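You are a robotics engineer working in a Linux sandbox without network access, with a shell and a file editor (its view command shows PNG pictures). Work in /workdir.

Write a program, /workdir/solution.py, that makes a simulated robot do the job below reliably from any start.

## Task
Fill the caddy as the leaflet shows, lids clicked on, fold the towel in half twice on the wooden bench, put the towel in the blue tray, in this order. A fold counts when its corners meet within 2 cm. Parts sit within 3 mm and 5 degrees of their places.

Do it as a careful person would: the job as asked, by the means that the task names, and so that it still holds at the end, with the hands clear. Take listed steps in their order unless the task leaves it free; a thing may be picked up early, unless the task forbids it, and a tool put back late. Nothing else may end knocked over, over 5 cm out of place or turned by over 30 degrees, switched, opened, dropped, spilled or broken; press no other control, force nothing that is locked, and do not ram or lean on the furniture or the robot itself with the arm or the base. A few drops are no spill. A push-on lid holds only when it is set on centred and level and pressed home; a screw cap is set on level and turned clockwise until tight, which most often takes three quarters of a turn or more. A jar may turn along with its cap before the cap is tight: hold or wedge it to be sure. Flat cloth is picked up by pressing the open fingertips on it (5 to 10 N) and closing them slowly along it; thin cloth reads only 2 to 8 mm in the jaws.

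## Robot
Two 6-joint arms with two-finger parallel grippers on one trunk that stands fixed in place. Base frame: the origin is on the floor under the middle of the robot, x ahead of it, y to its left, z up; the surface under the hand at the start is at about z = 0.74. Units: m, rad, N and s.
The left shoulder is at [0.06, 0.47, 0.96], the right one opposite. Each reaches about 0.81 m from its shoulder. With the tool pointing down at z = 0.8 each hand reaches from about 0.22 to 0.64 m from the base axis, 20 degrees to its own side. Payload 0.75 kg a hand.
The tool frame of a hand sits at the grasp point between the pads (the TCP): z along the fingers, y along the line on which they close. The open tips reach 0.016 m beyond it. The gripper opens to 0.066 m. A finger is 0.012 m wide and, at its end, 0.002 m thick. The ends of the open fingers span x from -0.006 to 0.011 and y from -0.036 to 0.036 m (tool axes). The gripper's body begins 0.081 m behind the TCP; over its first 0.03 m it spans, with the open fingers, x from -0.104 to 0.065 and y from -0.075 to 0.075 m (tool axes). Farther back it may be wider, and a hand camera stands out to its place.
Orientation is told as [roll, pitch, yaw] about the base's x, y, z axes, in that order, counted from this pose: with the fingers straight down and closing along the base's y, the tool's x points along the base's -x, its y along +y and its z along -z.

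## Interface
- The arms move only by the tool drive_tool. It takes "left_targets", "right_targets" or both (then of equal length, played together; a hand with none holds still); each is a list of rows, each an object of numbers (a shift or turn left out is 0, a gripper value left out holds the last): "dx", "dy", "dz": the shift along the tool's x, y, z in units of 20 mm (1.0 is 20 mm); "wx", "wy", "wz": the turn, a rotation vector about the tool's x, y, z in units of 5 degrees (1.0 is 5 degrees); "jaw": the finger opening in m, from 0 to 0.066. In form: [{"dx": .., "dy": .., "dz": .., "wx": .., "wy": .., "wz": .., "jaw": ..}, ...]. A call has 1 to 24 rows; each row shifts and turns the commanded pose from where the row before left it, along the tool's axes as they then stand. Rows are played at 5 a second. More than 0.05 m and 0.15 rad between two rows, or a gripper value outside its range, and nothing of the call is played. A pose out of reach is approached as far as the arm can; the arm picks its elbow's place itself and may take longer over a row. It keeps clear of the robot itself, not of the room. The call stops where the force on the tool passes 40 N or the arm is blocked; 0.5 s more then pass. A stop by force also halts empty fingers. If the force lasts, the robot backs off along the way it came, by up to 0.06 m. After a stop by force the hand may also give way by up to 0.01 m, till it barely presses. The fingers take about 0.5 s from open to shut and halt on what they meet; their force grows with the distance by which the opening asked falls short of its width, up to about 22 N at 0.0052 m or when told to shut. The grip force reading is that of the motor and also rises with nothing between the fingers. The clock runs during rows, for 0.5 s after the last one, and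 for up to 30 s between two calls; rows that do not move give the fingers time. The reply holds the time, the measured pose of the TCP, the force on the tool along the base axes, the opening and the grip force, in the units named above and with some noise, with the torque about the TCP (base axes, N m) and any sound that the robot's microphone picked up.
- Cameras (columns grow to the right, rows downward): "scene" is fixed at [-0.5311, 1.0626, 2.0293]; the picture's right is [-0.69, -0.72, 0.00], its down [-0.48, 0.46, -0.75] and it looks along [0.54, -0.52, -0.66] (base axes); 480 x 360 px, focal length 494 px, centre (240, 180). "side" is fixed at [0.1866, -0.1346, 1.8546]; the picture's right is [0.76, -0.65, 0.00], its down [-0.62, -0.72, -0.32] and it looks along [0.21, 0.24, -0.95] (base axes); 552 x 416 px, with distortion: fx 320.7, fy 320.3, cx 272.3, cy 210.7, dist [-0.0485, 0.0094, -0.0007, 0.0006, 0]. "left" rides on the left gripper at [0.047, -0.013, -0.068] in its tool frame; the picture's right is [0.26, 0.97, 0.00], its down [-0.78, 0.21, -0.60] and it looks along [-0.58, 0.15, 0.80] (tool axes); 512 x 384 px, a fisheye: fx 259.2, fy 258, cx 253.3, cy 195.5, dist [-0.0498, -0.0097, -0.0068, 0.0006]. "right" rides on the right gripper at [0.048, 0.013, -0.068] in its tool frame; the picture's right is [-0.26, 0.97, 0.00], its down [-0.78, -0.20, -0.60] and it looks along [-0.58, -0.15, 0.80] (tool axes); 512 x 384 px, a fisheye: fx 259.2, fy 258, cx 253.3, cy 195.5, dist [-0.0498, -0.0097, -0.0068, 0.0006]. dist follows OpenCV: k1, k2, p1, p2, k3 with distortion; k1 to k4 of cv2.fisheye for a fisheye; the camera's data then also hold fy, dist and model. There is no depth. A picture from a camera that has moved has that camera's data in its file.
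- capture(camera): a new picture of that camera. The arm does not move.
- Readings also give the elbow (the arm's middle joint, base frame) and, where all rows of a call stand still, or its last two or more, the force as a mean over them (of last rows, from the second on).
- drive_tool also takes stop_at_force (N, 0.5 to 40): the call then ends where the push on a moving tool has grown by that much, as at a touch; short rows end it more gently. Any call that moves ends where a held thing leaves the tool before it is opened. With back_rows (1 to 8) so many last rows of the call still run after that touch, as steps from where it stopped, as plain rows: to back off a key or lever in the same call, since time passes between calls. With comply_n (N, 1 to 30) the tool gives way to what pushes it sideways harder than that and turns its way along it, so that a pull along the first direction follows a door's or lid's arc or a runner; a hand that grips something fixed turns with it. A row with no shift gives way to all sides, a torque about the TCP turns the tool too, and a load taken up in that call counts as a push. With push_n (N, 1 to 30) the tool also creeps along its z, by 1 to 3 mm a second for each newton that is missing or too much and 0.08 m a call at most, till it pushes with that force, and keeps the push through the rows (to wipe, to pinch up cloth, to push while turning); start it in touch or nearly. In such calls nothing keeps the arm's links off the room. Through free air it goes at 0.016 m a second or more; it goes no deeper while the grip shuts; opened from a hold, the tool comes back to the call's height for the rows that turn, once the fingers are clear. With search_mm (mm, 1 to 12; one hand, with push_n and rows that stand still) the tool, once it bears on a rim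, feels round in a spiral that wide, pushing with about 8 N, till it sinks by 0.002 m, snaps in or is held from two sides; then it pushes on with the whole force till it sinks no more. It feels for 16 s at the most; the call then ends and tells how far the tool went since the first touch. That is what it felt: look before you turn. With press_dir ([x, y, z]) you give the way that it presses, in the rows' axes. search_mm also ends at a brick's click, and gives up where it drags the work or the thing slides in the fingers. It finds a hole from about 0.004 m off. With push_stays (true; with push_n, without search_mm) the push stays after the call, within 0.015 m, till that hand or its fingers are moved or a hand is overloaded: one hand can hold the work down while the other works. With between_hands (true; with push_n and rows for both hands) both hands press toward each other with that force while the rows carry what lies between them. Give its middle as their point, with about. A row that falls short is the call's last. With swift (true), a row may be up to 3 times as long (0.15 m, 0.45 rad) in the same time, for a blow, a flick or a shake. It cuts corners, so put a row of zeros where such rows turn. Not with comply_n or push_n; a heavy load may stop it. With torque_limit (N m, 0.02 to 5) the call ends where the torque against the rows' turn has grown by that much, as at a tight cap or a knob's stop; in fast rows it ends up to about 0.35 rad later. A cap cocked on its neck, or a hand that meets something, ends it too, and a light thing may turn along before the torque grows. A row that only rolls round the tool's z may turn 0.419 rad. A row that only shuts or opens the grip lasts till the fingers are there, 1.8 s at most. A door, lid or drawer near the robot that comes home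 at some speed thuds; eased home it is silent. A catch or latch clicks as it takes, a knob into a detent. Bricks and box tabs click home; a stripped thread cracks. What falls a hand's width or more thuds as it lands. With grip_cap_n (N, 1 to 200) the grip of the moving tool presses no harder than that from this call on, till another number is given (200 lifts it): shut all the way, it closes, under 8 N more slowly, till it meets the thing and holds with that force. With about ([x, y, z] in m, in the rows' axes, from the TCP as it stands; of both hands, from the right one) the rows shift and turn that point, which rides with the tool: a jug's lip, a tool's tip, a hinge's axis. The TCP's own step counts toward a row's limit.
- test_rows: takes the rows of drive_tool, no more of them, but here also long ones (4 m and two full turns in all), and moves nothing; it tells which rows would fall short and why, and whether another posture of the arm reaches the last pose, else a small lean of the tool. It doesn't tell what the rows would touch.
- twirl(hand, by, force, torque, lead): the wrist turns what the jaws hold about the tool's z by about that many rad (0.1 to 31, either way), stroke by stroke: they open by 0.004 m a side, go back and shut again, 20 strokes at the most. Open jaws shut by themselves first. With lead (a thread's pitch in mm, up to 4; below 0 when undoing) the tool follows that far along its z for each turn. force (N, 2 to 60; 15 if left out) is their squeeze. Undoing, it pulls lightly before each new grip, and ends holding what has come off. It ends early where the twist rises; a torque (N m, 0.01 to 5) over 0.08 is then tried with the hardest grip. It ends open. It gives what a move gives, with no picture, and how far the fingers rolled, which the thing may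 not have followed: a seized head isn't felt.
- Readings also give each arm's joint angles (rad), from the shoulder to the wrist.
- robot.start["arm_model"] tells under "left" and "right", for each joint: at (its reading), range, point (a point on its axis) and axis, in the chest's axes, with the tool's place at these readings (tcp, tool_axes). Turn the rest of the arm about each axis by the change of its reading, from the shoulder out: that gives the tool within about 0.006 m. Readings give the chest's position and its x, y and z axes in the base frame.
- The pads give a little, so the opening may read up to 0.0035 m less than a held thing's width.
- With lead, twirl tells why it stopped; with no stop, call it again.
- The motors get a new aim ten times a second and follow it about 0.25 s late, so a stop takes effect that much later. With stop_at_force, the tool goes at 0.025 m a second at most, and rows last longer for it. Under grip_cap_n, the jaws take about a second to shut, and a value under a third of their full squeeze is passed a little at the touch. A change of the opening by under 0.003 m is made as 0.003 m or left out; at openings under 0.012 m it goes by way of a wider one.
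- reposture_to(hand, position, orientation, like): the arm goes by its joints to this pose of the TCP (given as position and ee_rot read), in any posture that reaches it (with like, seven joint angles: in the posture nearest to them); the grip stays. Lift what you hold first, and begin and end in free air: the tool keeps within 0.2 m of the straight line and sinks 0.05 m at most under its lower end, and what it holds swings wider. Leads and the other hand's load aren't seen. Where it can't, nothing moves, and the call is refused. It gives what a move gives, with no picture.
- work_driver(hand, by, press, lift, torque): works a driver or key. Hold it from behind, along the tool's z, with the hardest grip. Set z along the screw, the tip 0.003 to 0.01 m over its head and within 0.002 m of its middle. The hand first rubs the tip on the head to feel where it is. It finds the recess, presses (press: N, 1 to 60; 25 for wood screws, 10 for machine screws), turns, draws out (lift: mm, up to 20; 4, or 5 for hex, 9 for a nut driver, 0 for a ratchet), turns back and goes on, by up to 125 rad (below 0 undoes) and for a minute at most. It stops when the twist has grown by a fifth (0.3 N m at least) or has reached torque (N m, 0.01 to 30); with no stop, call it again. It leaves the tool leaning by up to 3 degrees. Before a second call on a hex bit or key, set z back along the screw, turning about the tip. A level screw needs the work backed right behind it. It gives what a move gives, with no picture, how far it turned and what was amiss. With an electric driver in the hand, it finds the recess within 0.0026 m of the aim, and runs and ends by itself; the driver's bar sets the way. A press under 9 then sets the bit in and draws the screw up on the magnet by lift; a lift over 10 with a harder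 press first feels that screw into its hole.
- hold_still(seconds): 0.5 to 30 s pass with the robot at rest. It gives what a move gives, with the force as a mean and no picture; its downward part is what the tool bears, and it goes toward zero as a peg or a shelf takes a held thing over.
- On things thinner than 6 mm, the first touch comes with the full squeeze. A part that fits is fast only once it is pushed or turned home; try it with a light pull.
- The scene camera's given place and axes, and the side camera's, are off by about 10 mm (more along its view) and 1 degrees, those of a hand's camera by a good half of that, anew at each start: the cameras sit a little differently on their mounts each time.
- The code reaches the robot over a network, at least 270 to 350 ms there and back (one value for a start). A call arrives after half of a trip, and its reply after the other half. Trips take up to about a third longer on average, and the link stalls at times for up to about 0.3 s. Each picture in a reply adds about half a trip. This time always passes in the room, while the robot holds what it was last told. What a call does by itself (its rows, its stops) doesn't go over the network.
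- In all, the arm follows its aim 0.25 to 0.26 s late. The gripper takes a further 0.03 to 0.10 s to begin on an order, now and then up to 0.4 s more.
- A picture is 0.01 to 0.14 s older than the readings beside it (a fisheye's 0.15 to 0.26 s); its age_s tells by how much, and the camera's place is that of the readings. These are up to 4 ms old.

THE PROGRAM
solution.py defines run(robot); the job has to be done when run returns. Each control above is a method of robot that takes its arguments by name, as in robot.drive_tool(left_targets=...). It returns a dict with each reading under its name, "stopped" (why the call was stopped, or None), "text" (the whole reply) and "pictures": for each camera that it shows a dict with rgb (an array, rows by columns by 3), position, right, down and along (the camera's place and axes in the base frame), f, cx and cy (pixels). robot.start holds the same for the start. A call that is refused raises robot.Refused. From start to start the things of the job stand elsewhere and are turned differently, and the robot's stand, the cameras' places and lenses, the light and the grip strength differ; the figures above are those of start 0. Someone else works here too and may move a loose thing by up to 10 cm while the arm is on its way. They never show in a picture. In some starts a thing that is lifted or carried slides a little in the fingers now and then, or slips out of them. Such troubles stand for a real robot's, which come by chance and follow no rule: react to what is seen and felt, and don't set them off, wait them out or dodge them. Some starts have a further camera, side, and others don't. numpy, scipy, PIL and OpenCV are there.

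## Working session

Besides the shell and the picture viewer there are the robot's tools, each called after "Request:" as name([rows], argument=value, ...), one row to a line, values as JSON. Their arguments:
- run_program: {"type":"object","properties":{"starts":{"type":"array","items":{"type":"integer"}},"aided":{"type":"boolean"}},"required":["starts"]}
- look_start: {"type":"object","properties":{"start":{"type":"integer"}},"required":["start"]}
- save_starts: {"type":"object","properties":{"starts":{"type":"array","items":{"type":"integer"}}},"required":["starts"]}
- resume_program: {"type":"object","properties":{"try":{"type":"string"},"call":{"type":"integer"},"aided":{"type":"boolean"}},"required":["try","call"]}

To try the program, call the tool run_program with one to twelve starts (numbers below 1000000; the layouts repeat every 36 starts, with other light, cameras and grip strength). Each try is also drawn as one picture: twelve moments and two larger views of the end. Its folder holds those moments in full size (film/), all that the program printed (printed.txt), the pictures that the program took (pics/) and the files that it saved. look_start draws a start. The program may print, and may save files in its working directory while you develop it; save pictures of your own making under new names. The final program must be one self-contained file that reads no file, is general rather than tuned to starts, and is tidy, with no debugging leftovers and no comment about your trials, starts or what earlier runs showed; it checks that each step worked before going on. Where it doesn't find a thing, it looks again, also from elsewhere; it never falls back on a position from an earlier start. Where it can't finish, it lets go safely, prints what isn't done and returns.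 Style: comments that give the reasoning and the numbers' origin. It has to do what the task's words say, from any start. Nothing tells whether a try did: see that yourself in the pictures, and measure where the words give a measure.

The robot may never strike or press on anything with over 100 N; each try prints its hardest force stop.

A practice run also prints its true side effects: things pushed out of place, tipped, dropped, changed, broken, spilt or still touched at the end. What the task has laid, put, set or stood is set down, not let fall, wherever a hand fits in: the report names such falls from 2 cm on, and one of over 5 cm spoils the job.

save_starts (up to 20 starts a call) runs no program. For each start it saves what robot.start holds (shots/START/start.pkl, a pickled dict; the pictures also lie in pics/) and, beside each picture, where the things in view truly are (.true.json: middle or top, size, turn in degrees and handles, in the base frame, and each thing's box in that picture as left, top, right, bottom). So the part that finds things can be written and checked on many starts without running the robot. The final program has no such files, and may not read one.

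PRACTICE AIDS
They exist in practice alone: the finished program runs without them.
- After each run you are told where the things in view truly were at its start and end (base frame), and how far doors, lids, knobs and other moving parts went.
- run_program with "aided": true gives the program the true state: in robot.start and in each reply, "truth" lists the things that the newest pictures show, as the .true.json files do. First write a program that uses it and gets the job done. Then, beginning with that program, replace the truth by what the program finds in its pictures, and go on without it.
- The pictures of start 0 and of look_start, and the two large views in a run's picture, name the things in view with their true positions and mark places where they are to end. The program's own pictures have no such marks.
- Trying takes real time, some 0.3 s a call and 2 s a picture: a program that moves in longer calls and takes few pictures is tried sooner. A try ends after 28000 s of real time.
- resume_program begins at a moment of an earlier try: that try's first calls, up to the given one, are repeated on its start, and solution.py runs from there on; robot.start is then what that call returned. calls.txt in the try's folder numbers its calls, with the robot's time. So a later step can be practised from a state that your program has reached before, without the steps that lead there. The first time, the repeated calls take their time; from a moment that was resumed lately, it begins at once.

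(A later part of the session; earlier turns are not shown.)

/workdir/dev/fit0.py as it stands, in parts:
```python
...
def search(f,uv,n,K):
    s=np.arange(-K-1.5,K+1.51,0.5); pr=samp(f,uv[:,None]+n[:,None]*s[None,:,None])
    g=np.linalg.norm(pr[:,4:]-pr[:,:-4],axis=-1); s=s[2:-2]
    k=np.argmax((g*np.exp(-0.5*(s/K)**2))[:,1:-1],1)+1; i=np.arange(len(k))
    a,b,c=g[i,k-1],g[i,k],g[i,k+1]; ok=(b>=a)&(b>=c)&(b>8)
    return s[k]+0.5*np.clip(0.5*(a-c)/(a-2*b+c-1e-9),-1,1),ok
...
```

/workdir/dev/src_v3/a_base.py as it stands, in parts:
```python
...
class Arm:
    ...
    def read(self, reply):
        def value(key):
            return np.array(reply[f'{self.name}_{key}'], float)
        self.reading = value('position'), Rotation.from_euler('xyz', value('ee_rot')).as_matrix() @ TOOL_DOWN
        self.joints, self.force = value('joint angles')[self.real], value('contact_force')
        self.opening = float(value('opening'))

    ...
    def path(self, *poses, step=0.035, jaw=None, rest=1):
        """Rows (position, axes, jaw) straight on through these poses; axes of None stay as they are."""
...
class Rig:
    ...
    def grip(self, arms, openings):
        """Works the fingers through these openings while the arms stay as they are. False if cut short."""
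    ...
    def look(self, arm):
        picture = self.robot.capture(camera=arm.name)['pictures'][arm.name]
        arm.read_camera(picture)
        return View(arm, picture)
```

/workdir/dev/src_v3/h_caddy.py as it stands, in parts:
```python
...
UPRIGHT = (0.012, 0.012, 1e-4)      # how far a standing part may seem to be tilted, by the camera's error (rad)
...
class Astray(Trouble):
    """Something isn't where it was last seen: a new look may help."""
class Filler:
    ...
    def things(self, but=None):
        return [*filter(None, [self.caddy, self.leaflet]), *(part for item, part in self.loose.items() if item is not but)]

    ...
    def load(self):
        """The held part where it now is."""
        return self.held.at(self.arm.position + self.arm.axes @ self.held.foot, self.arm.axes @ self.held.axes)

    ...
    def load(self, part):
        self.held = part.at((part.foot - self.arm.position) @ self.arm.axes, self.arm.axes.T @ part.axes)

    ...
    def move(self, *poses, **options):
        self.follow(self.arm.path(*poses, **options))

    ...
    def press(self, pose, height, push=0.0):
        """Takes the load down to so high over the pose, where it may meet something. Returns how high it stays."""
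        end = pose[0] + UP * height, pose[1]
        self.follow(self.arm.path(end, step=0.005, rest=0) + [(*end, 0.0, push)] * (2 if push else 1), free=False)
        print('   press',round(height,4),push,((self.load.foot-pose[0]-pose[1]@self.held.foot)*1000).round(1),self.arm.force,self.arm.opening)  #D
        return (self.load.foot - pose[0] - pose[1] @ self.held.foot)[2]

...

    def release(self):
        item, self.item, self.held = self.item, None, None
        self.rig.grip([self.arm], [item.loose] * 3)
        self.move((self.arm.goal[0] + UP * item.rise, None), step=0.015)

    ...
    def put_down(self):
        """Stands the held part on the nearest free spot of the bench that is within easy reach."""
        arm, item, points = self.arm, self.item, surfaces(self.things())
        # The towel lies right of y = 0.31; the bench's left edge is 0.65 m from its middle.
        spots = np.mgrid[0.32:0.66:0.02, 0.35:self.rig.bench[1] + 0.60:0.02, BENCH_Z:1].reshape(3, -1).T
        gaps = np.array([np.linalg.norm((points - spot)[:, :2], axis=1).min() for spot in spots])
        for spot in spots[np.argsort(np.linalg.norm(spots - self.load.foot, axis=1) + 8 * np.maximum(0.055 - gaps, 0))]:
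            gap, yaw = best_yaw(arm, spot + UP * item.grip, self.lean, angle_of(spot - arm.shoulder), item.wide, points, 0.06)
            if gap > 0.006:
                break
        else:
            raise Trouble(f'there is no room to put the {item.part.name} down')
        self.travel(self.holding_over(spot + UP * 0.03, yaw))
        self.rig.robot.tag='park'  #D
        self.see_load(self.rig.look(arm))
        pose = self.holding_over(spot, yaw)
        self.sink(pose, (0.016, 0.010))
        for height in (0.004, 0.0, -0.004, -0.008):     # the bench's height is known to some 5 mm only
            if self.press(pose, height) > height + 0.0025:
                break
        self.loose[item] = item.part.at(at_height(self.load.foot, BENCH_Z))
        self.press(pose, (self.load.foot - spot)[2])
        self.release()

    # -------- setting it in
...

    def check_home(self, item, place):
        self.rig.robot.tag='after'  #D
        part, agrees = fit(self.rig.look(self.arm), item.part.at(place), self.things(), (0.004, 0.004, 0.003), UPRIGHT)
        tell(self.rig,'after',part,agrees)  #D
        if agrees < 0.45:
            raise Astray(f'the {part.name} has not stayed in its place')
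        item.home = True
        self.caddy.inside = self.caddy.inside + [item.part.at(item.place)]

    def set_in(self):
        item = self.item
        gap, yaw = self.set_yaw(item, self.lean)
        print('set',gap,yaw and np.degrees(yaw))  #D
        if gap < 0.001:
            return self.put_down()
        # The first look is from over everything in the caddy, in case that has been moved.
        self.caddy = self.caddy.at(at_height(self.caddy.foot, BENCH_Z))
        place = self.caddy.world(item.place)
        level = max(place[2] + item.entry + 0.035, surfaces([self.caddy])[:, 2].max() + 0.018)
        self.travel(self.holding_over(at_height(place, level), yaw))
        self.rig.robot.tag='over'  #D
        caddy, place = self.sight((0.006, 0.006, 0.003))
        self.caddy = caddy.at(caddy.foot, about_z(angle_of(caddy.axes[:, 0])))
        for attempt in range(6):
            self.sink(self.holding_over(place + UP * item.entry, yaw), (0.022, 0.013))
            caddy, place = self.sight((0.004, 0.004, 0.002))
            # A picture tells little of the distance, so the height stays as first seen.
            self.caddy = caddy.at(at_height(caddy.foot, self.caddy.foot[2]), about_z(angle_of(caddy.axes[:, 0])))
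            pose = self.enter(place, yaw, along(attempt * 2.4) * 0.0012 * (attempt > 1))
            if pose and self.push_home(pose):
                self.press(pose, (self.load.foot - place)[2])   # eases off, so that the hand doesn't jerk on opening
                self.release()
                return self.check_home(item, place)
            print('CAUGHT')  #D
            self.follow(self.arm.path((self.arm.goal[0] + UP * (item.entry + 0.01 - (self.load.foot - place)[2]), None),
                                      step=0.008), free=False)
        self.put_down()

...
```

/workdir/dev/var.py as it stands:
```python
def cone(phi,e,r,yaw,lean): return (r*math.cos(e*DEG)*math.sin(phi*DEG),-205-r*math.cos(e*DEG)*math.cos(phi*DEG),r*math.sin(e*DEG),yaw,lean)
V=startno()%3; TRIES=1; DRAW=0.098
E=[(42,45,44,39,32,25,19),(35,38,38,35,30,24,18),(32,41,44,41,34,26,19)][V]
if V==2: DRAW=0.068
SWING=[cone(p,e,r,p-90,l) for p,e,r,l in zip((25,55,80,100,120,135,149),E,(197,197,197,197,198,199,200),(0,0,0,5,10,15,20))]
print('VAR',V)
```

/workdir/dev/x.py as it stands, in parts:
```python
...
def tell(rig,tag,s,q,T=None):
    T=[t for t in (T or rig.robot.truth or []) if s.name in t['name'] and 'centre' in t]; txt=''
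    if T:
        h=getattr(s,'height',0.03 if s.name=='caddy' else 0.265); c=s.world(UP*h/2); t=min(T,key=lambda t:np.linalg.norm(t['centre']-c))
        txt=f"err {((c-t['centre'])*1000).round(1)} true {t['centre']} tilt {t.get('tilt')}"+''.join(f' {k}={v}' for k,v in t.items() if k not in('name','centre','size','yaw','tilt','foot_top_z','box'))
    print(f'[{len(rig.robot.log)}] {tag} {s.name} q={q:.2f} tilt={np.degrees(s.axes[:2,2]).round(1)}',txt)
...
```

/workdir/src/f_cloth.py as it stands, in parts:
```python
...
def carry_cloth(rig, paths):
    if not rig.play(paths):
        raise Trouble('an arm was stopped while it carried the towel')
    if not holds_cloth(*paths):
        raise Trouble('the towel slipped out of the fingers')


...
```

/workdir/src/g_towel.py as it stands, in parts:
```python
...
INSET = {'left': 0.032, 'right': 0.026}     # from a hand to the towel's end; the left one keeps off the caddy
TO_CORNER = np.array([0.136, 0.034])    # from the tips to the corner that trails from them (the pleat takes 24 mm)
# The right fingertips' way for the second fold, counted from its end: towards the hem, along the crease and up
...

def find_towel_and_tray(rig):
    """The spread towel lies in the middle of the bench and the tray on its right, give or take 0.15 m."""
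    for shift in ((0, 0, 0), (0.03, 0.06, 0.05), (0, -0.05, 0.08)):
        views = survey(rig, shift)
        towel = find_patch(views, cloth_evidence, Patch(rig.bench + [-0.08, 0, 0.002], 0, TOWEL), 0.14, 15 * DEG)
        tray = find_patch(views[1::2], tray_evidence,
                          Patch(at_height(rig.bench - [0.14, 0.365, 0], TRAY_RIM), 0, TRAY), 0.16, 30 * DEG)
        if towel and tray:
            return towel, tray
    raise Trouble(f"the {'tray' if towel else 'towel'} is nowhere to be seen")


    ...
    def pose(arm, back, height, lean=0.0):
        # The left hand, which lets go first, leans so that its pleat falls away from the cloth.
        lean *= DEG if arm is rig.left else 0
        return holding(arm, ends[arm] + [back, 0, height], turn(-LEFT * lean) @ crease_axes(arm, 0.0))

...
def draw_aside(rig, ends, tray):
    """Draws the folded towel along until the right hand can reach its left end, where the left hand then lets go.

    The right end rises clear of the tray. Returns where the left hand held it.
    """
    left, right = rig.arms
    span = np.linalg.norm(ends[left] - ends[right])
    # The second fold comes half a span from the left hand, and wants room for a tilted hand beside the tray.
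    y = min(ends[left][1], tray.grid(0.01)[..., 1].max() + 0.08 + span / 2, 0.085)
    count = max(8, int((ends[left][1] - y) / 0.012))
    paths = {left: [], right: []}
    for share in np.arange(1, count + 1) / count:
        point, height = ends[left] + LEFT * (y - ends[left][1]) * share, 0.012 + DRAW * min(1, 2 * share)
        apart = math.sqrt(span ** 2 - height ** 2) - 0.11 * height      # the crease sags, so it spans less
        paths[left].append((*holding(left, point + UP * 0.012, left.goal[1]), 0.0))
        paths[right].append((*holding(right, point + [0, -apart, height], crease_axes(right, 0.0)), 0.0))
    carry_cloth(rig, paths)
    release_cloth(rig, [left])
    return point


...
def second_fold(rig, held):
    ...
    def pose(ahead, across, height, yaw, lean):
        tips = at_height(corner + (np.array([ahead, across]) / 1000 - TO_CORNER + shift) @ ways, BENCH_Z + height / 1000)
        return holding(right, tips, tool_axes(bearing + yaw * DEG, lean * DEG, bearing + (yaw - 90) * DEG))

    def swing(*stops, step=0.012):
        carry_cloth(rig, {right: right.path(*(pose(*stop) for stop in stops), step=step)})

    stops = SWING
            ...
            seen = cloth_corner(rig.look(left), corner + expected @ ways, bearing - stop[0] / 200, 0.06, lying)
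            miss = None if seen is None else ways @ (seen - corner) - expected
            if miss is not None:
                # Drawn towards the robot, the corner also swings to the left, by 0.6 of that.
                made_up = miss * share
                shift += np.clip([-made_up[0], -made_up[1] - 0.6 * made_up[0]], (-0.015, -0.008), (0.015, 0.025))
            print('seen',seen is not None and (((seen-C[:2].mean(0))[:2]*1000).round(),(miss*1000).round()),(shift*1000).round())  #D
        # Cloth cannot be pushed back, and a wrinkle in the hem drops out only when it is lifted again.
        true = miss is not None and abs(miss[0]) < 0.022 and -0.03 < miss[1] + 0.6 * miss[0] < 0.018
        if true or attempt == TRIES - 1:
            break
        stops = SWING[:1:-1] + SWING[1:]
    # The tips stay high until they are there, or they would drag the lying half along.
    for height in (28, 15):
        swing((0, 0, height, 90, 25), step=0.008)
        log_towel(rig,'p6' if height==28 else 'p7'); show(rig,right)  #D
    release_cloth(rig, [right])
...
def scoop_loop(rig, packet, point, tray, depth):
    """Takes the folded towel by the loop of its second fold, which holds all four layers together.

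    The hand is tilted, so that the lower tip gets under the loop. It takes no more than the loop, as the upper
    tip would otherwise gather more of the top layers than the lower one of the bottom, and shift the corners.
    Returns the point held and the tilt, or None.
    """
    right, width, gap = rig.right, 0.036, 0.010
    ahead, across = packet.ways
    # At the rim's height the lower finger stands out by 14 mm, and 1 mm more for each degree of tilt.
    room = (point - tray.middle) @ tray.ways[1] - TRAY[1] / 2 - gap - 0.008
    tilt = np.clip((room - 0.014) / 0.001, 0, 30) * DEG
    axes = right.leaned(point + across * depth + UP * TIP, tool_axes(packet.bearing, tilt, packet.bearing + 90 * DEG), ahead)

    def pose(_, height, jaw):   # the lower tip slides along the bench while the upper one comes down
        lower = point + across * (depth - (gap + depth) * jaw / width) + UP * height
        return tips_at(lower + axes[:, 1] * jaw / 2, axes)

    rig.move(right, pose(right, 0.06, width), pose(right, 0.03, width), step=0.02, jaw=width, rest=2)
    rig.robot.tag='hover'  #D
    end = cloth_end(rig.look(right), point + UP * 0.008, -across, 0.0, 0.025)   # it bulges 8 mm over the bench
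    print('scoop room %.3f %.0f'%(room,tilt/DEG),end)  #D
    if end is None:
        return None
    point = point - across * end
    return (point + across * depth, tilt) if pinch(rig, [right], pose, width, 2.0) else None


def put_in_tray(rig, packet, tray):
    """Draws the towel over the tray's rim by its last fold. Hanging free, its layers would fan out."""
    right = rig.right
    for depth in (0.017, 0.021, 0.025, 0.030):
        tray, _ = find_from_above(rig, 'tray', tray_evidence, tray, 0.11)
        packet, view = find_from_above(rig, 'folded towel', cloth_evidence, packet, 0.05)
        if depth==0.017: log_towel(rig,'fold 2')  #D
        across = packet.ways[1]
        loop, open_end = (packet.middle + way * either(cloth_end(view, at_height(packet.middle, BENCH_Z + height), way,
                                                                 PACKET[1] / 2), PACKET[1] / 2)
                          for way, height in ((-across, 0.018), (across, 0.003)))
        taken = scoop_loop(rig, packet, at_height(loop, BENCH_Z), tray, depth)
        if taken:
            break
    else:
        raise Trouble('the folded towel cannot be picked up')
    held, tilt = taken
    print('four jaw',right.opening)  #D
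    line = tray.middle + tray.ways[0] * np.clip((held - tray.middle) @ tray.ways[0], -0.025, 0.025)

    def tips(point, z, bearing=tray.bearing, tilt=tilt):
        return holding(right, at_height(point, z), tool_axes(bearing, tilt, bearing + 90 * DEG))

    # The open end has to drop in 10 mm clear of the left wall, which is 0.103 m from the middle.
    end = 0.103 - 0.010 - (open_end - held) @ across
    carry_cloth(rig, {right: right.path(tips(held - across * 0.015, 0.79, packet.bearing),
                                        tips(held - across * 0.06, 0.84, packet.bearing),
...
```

```bash
cd /workdir; ls runs | sed 's/_start.*//' | uniq -c | tr '\n' ';'; echo; grep -h "slid" runs/0[23]*/out.txt | python -c "
import sys,re,numpy as np
n=0
for l in sys.stdin:
    m=re.search(r'slid \[(.*?)\]',l)
    if not m: continue
    v=np.array(m[1].split(),float); n+=1
    if np.linalg.norm(v)>2.5: print(l.strip())
print(n)"; grep -h ASTRAY runs/0[23]*/out.txt | sort | uniq -c; sed -n 255,330p runs/032_start34/out.txt | cut -c1-220
```

```text
      1 003;      1 004;      4 005;      4 006;      4 007;      4 008;      4 009;      6 010;      3 011;      6 012;      4 013;      5 014;      6 015;      6 016;      8 017;     12 018;     12 019;     12 020;     12 021;      6 022;      4 023;      2 024;      4 025;      1 026;      3 027;      2 028;      2 029;      3 030;      4 031;     10 032;      1 033;      3 034;      1 035;      8 036;      2 037;      1 038;     12 039;     12 040;      9 041;      1 042;      4 043;      8 044;      8 045;      6 046;      4 047;      6 048;      8 049;      8 050;      4 051;      2 052;      4 053;      4 054;      1 055;      1 056;      1 057;      1 058;      6 059;      2 060;      2 061;      8 062;      9 063;     12 064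;
slid [-2.2 -0.1 -1.4] 14.8 [np.float64(0.87), np.float64(0.86)]
slid [-5.1  0.3 -1.3] 14.3 [np.float64(0.84), np.float64(0.84)]
slid [0.7 0.4 5. ] 14.2 [np.float64(0.93), np.float64(0.95)]
slid [-0.5  0.2 -2.8] 14.8 [np.float64(0.84), np.float64(0.85)]
slid [ 3.1 -0.3 -0.5] 14.6 [np.float64(0.96), np.float64(0.96)]
slid [ 5.7  1.3 19.4] 14.2 [np.float64(0.37), np.float64(0.93)]
slid [-4.2  0.1 -4. ] 14.4 [np.float64(0.93), np.float64(0.93)]
slid [-2.3  0.1 -2. ] 14.4 [np.float64(0.86), np.float64(0.86)]
slid [ 2.5 -0.2 15. ] 19.7 [np.float64(0.47), np.float64(0.81)]
slid [-2.8  0.6 -0. ] 14.6 [np.float64(0.77), np.float64(0.72)]
slid [ 3.4  1.6 15.3] 16.2 [np.float64(0.39), np.float64(0.5)]
slid [-2.5  0.9 -2.4] 15.7 [np.float64(0.94), np.float64(0.94)]
slid [0.5 0.2 2.9] 17.6 [np.float64(1.0), np.float64(1.0)]
slid [-2.6  0.9 -1.3] 14.5 [np.float64(0.94), np.float64(0.97)]
slid [ 3.4  0.8 -0.6] 50.0 [np.float64(0.79), np.float64(0.8)]
slid [-2.8 -0.  -2.4] 14.8 [np.float64(0.93), np.float64(0.93)]
slid [-0.  -0.1  3.5] 13.4 [np.float64(0.79), np.float64(0.82)]
slid [-2.6 -0.2 -1.1] 44.5 [np.float64(0.69), np.float64(0.67)]
slid [-3.2  0.9 -1.8] 14.3 [np.float64(0.97), np.float64(1.0)]
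slid [-3.5 -0.3 -1.2] 14.3 [np.float64(0.82), np.float64(0.82)]
slid [-4.5 -0.2 -2.8] 15.0 [np.float64(1.0), np.float64(0.96)]
slid [ 0.8 -0.2  2.9] 14.2 [np.float64(1.0), np.float64(1.0)]
slid [ 0.4 -0.2  3.6] 0.3 [np.float64(1.0), np.float64(1.0)]
slid [ 2.5 -0.5 -0.1] 15.8 [np.float64(1.0), np.float64(1.0)]
465
      1 ASTRAY the bottle lid has moved
     12 ASTRAY the caddy has moved
      7 ASTRAY the fingers do not get round the sugar shaker
      2 ASTRAY the shaker lid slipped out of the fingers
      9 ASTRAY the syrup bottle has moved
[317] left hand out of reach, approached as far as the arm can: row 9 (row 9: joint 5 at its end (1 is at the shoulder); short by 0.005 m and 0.052 rad)
[318] held shaker lid q=0.97 tilt=[4.6 0.5] err [3.9 1.1 8.5] true [0.431, 0.36, 1.004] tilt 6
    slid [-1.   0.1  1.1] 32.1 [np.float64(0.97), np.float64(0.97)]
[318] caddy caddy q=0.00 tilt=[0. 0.] err [ 5.7 -8.6  0. ] true [0.395, 0.346, 0.755] tilt 0
ASTRAY the caddy has moved
[330] STOPPED stopped in row 4 (left hand): the held thing left the tool; the commanded pose is now the measured one
[330] heard: thud
[330] t=609.3 LOST l p=[0.5583 0.42   1.0418] e=[0. 0. 0.] eR=[0. 0. 0.] F=[ 1.3 -0.3  0.8] jaw=0.0
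ASTRAY the shaker lid slipped out of the fingers
[337] found caddy q=0.00 tilt=[0. 0.] err [ 5.7 -8.9  0. ] true [0.395, 0.346, 0.755] tilt 0
[337] found syrup bottle q=0.00 tilt=[0. 0.] err [ 6.4 -9.1 -0. ] true [0.357, 0.323, 0.807] tilt 0
[337] found oil bottle q=0.00 tilt=[0. 0.] err [ 5.6 -8.7 -0. ] true [0.372, 0.383, 0.807] tilt 0
[337] found sugar shaker q=0.00 tilt=[0. 0.] err [ 6.8 -8.2  0. ] true [0.417, 0.308, 0.78] tilt 0
[337] found cocoa shaker q=0.00 tilt=[0. 0.] err [ 5.9 -7.8  0. ] true [0.432, 0.368, 0.78] tilt 0
[337] found bottle lid q=0.00 tilt=[0. 0.] err [ 6.4 -9.1  0.1] true [0.357, 0.323, 0.854] tilt 0
[337] found bottle lid q=0.00 tilt=[0. 0.] err [ 5.6 -8.7  0.1] true [0.372, 0.383, 0.854] tilt 0
[337] found shaker lid q=0.00 tilt=[0. 0.] err [ 6.8 -8.2  0.3] true [0.417, 0.308, 0.811] tilt 0
[337] found shaker lid q=0.00 tilt=[0. 0.] err [  8.6 -10.5   0.2] true [0.568, 0.402, 0.747] tilt 180
plan shaker lid [0.5766 0.3915 0.74  ] -9 15 True 618.5
[340] above shaker lid q=0.96 tilt=[0.3 0.4] err [0.7 6.3 1.5] true [0.568, 0.402, 0.747] tilt 180
[345] at shaker lid q=1.00 tilt=[0.5 0.6] err [0.4 7.1 1.6] true [0.568, 0.402, 0.747] tilt 180
   grip miss [1.6 1.4 0.3]
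set 0.009600000000000001 186.8404182095513
[350] held shaker lid q=0.94 tilt=[-0.3 -0.3] err [ 0.9 -1.6  5.6] true [0.437, 0.36, 0.893] tilt 177
    slid [-2.5  0.9 -2.4] 15.7 [np.float64(0.94), np.float64(0.94)]
[350] caddy caddy q=0.67 tilt=[-0.8  0.7] err [-0.8 -6.7  2.1] true [0.395, 0.346, 0.755] tilt 0
[350] vessel cocoa shaker q=0.67 tilt=[-0.9  1.1] err [-0.2 -5.4  2.5] true [0.432, 0.368, 0.78] tilt 0
   off [ 6.5 -4.6 84.8] place [0.4315 0.363  0.8066]
[353] held shaker lid q=0.86 tilt=[-0.  -0.3] err [ 1.  -1.7  5.5] true [0.431, 0.365, 0.829] tilt 178
    slid [ 0.1 -0.  -0. ] 15.3 [np.float64(0.86), np.float64(0.86)]
[353] caddy caddy q=0.76 tilt=[-0.6 -0.6] err [-3.6 -3.7  6.5] true [0.395, 0.346, 0.755] tilt 0
[353] vessel cocoa shaker q=0.63 tilt=[-2.1  0.4] err [ 0.7 -2.7  8.3] true [0.432, 0.368, 0.78] tilt 0
   off [ 0.2 -2.1 15. ] place [0.4318 0.3655 0.8124]
   gate [1.1 0.8 4.8]
   gate [1.3 0.1 5.3]
   gate [-1.1  0.4  3.2]
   press 0.007 0.0 [-0.6  0.   6.1] [-1.8  0.4  2. ] 0.0393
   press 0.004 0.0 [ 0.4 -0.6  5.4] [-0.8 -0.2  5.9] 0.0393
   press 0.0 4 [ 1.3 -0.9  4.9] [ 2.3  0.9 15.9] 0.0393
   press 0.0 10 [ 1.9 -1.3  4.7] [-3.7  2.9 20.7] 0.0393
   press 0.0 16 [ 2.2 -1.4  4.5] [-2.1  1.4 24.8] 0.0393
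   press 0.0 22 [ 2.7 -1.4  4.2] [ 0.2  1.3 31. ] 0.0393
CAUGHT
[372] held shaker lid q=0.94 tilt=[-0.4  0.1] err [ 1.  -1.8  6.6] true [0.432, 0.369, 0.838] tilt 179
    slid [-0.1  0.1 -0.3] 15.3 [np.float64(0.94), np.float64(0.94)]
[372] caddy caddy q=0.59 tilt=[-0.2 -0.6] err [-1.1 -4.5  7.6] true [0.395, 0.346, 0.755] tilt 0
[372] vessel cocoa shaker q=0.66 tilt=[-1.8  0. ] err [ 0.6 -3.4  9.3] true [0.433, 0.368, 0.78] tilt 0
   off [ 0.1  2.6 24. ] place [0.4329 0.3646 0.8134]
   gate [ 0.6 -0.3  2.1]
   press 0.007 0.0 [-0.4 -0.1  6.6] [ 2.2 -0.1  1.7] 0.0393
   press 0.004 0.0 [-0.4 -0.3  5. ] [ 0.8 -0.7  3.1] 0.0393
   press 0.0 4 [-0.1 -0.7  3.8] [-0.2  0.4 11.2] 0.0393
   press 0.0 10 [ 0.5 -0.9  3.6] [ 3.5  0.4 19.6] 0.0393
   press 0.0 16 [ 1.  -1.2  3.5] [-3.2  1.9 24.9] 0.0393
   press 0.0 22 [ 1.2 -1.2  3.4] [-1.6  1.6 30.8] 0.0393
CAUGHT
[385] held shaker lid q=0.94 tilt=[-0.3  0.8] err [ 0.5 -2.2  5.7] true [0.432, 0.367, 0.838] tilt 179
    slid [-0. -0.  0.] 15.2 [np.float64(0.94), np.float64(0.94)]
[385] caddy caddy q=0.77 tilt=[-0.2 -1. ] err [-0.6 -3.8  7.5] true [0.395, 0.345, 0.755] tilt 0
[385] vessel cocoa shaker q=0.55 tilt=[-1.7 -0.1] err [ 0.7 -2.8  8.9] true [0.433, 0.367, 0.78] tilt 0
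   off [-0.5  0.6 23.5] place [0.433  0.3642 0.813 ]
   gate [0.3 0.  3.7]
   press 0.007 0.0 [-1.9  0.6  6. ] [-3.3  1.1  2. ] 0.0393
   press 0.004 0.0 [-0.8  0.2  5.1] [-2.8  2.   5.7] 0.0393
   press 0.0 4 [ 0.1 -0.4  4. ] [ 0.7  0.9 16.3] 0.0393
   press 0.0 10 [ 1.1 -0.4  3.9] [-2.2  1.3 21.2] 0.0393
   press 0.0 16 [ 1.5 -0.6  3.9] [-4.9  2.  25.3] 0.0393
   press 0.0 22 [ 1.8 -0.8  3.7] [-2.4  2.6 30.2] 0.0393
CAUGHT
[398] held shaker lid q=0.97 tilt=[-0.5  0. ] err [ 0.3 -1.9  5.9] true [0.434, 0.366, 0.838] tilt 179
    slid [-0.   0.1 -0. ] 15.4 [np.float64(0.97), np.float64(0.97)]
[398] caddy caddy q=1.00 tilt=[ 0.  -0.1] err [-0.7 -4.   6.6] true [0.395, 0.345, 0.755] tilt 0
[398] vessel cocoa shaker q=0.73 tilt=[0.1 1.1] err [ 0.7 -3.9  5. ] true [0.433, 0.368, 0.78] tilt 0
   off [ 0.6 -0.4 27.6] place [0.4338 0.3645 0.8091]
   gate [-0.7 -0.5  2.7]
   press 0.007 0.0 [-0.7  0.1  8.6] [-4.4  1.7  4.5] 0.0393
```

```bash
cd /workdir; cp -r src dev/src_v4; python - <<'E'
import re
p='src/g_towel.py'; s=open(p).read()
a=s.index("TO_CORNER = "); b=s.index("def find_towel_and_tray")
s=s[:a]+'''TO_CORNER = np.array([0.136, 0.031])    # from the tips to the corner that trails from them (the pleat takes 24 mm)
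# The right fingertips' way for the second fold, counted from its end: towards the hem, along the crease and up
# (mm), then the hand's turn and lean (degrees). It stays within half the crease's length of the crease's middle,
# so the lying half is never tugged. It swings out over the hem, so the corners trail and aren't tucked under,
# and it rises by no more than 45 degrees, as the two layers part once they hang free.
SWING = [(62, -338, 132, -65, 0), (114, -285, 139, -35, 0), (140, -230, 137, -10, 0), (151, -178, 124, 10, 5),
         (145, -121, 105, 30, 10), (128, -77, 84, 45, 15), (97, -43, 65, 59, 20)]
# Two stops on its last stretch: the pose, where the trailing corner lies then in a fold that comes out true
# (mm from the lying corner, as measured), and what share of a miss along each side the hand makes up for.
SWING_STOPS = [((60, -18, 45, 73, 22), (51, -57), (0.0, 0.35)), ((28, -4, 32, 82, 25), (28, -24), (0.9, 0.9))]


'''+s[b:]
s=s.replace("0.012 + DRAW * min","0.012 + 0.098 * min")
s=re.sub(r"    for k,st in enumerate\(SWING\).*#D\n","",s)
s=s.replace("""        carry_cloth(rig, {right: right.path(*(pose(*stop) for stop in stops), step=step)})
""","""        for stop in stops:      # with a halt at each, in which the cloth comes to rest
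            carry_cloth(rig, {right: right.path(pose(*stop), step=step, rest=2)})
""")
s=s.replace("true = miss is not None and abs(miss[0]) < 0.022 and -0.03 < miss[1] + 0.6 * miss[0] < 0.018","true = miss is not None and abs(miss[0]) < 0.028 and -0.035 < miss[1] + 0.6 * miss[0] < 0.018")
s=s.replace("right, width, gap = rig.right, 0.036, 0.010","right, width, gap = rig.right, 0.036, 0.013")
s=s.replace("for depth in (0.017, 0.021, 0.025, 0.030):","for depth in (0.015, 0.019, 0.024, 0.030):").replace("if depth==0.017","if depth==0.015")
s=s.replace("@ tray.ways[0], -0.025, 0.025)","@ tray.ways[0], -0.018, 0.018)")
open(p,'w').write(s)
p='src/h_caddy.py'; s=open(p).read()
s=s.replace('''    def release(self):
        item, self.item, self.held = self.item, None, None
        self.rig.grip([self.arm], [item.loose] * 3)
''','''    def release(self, gap):
        """Lets go and rises. The fingers share out the gap that they have to the neighbours."""
        item, self.item, self.held = self.item, None, None
        self.rig.grip([self.arm], [item.loose + max(0.0, gap - 0.0035)] * 3)
''')
s=s.replace("""        self.press(pose, (self.load.foot - spot)[2])
        self.release()""","""        self.press(pose, (self.load.foot - spot)[2])
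        self.release(gap)""")
s=s.replace("""                self.release()
                return self.check_home""","""                self.release(gap)
                return self.check_home""")
a=s.index("    def check_home"); b=s.index("    def set_in")
s=s[:a]+'''    def check_home(self, item, place):
        for _ in range(3):
            self.rig.robot.tag='after'  #D
            part, agrees = fit(self.rig.look(self.arm), item.part.at(place), self.things(), (0.004, 0.004, 0.003), UPRIGHT)
            tell(self.rig,'after',part,agrees)  #D
            if agrees > 0.45:
                item.home = True
                self.caddy.inside = self.caddy.inside + [item.part.at(item.place)]
                return
            self.move((self.arm.goal[0] + UP * 0.015, None), jaw=OPEN, rest=2)     # a finger may still be on it
        raise Astray(f'the {part.name} has not stayed in its place')

'''+s[b:]
open(p,'w').write(s)
E
echo > dev/var.py; cp dev/sol_all.py solution.py; grep -n "DRAW" src/*; python - <<'E'
exec(open('/workdir/dev/x.py').read()); print('ok')
E
```

```text
ok
```

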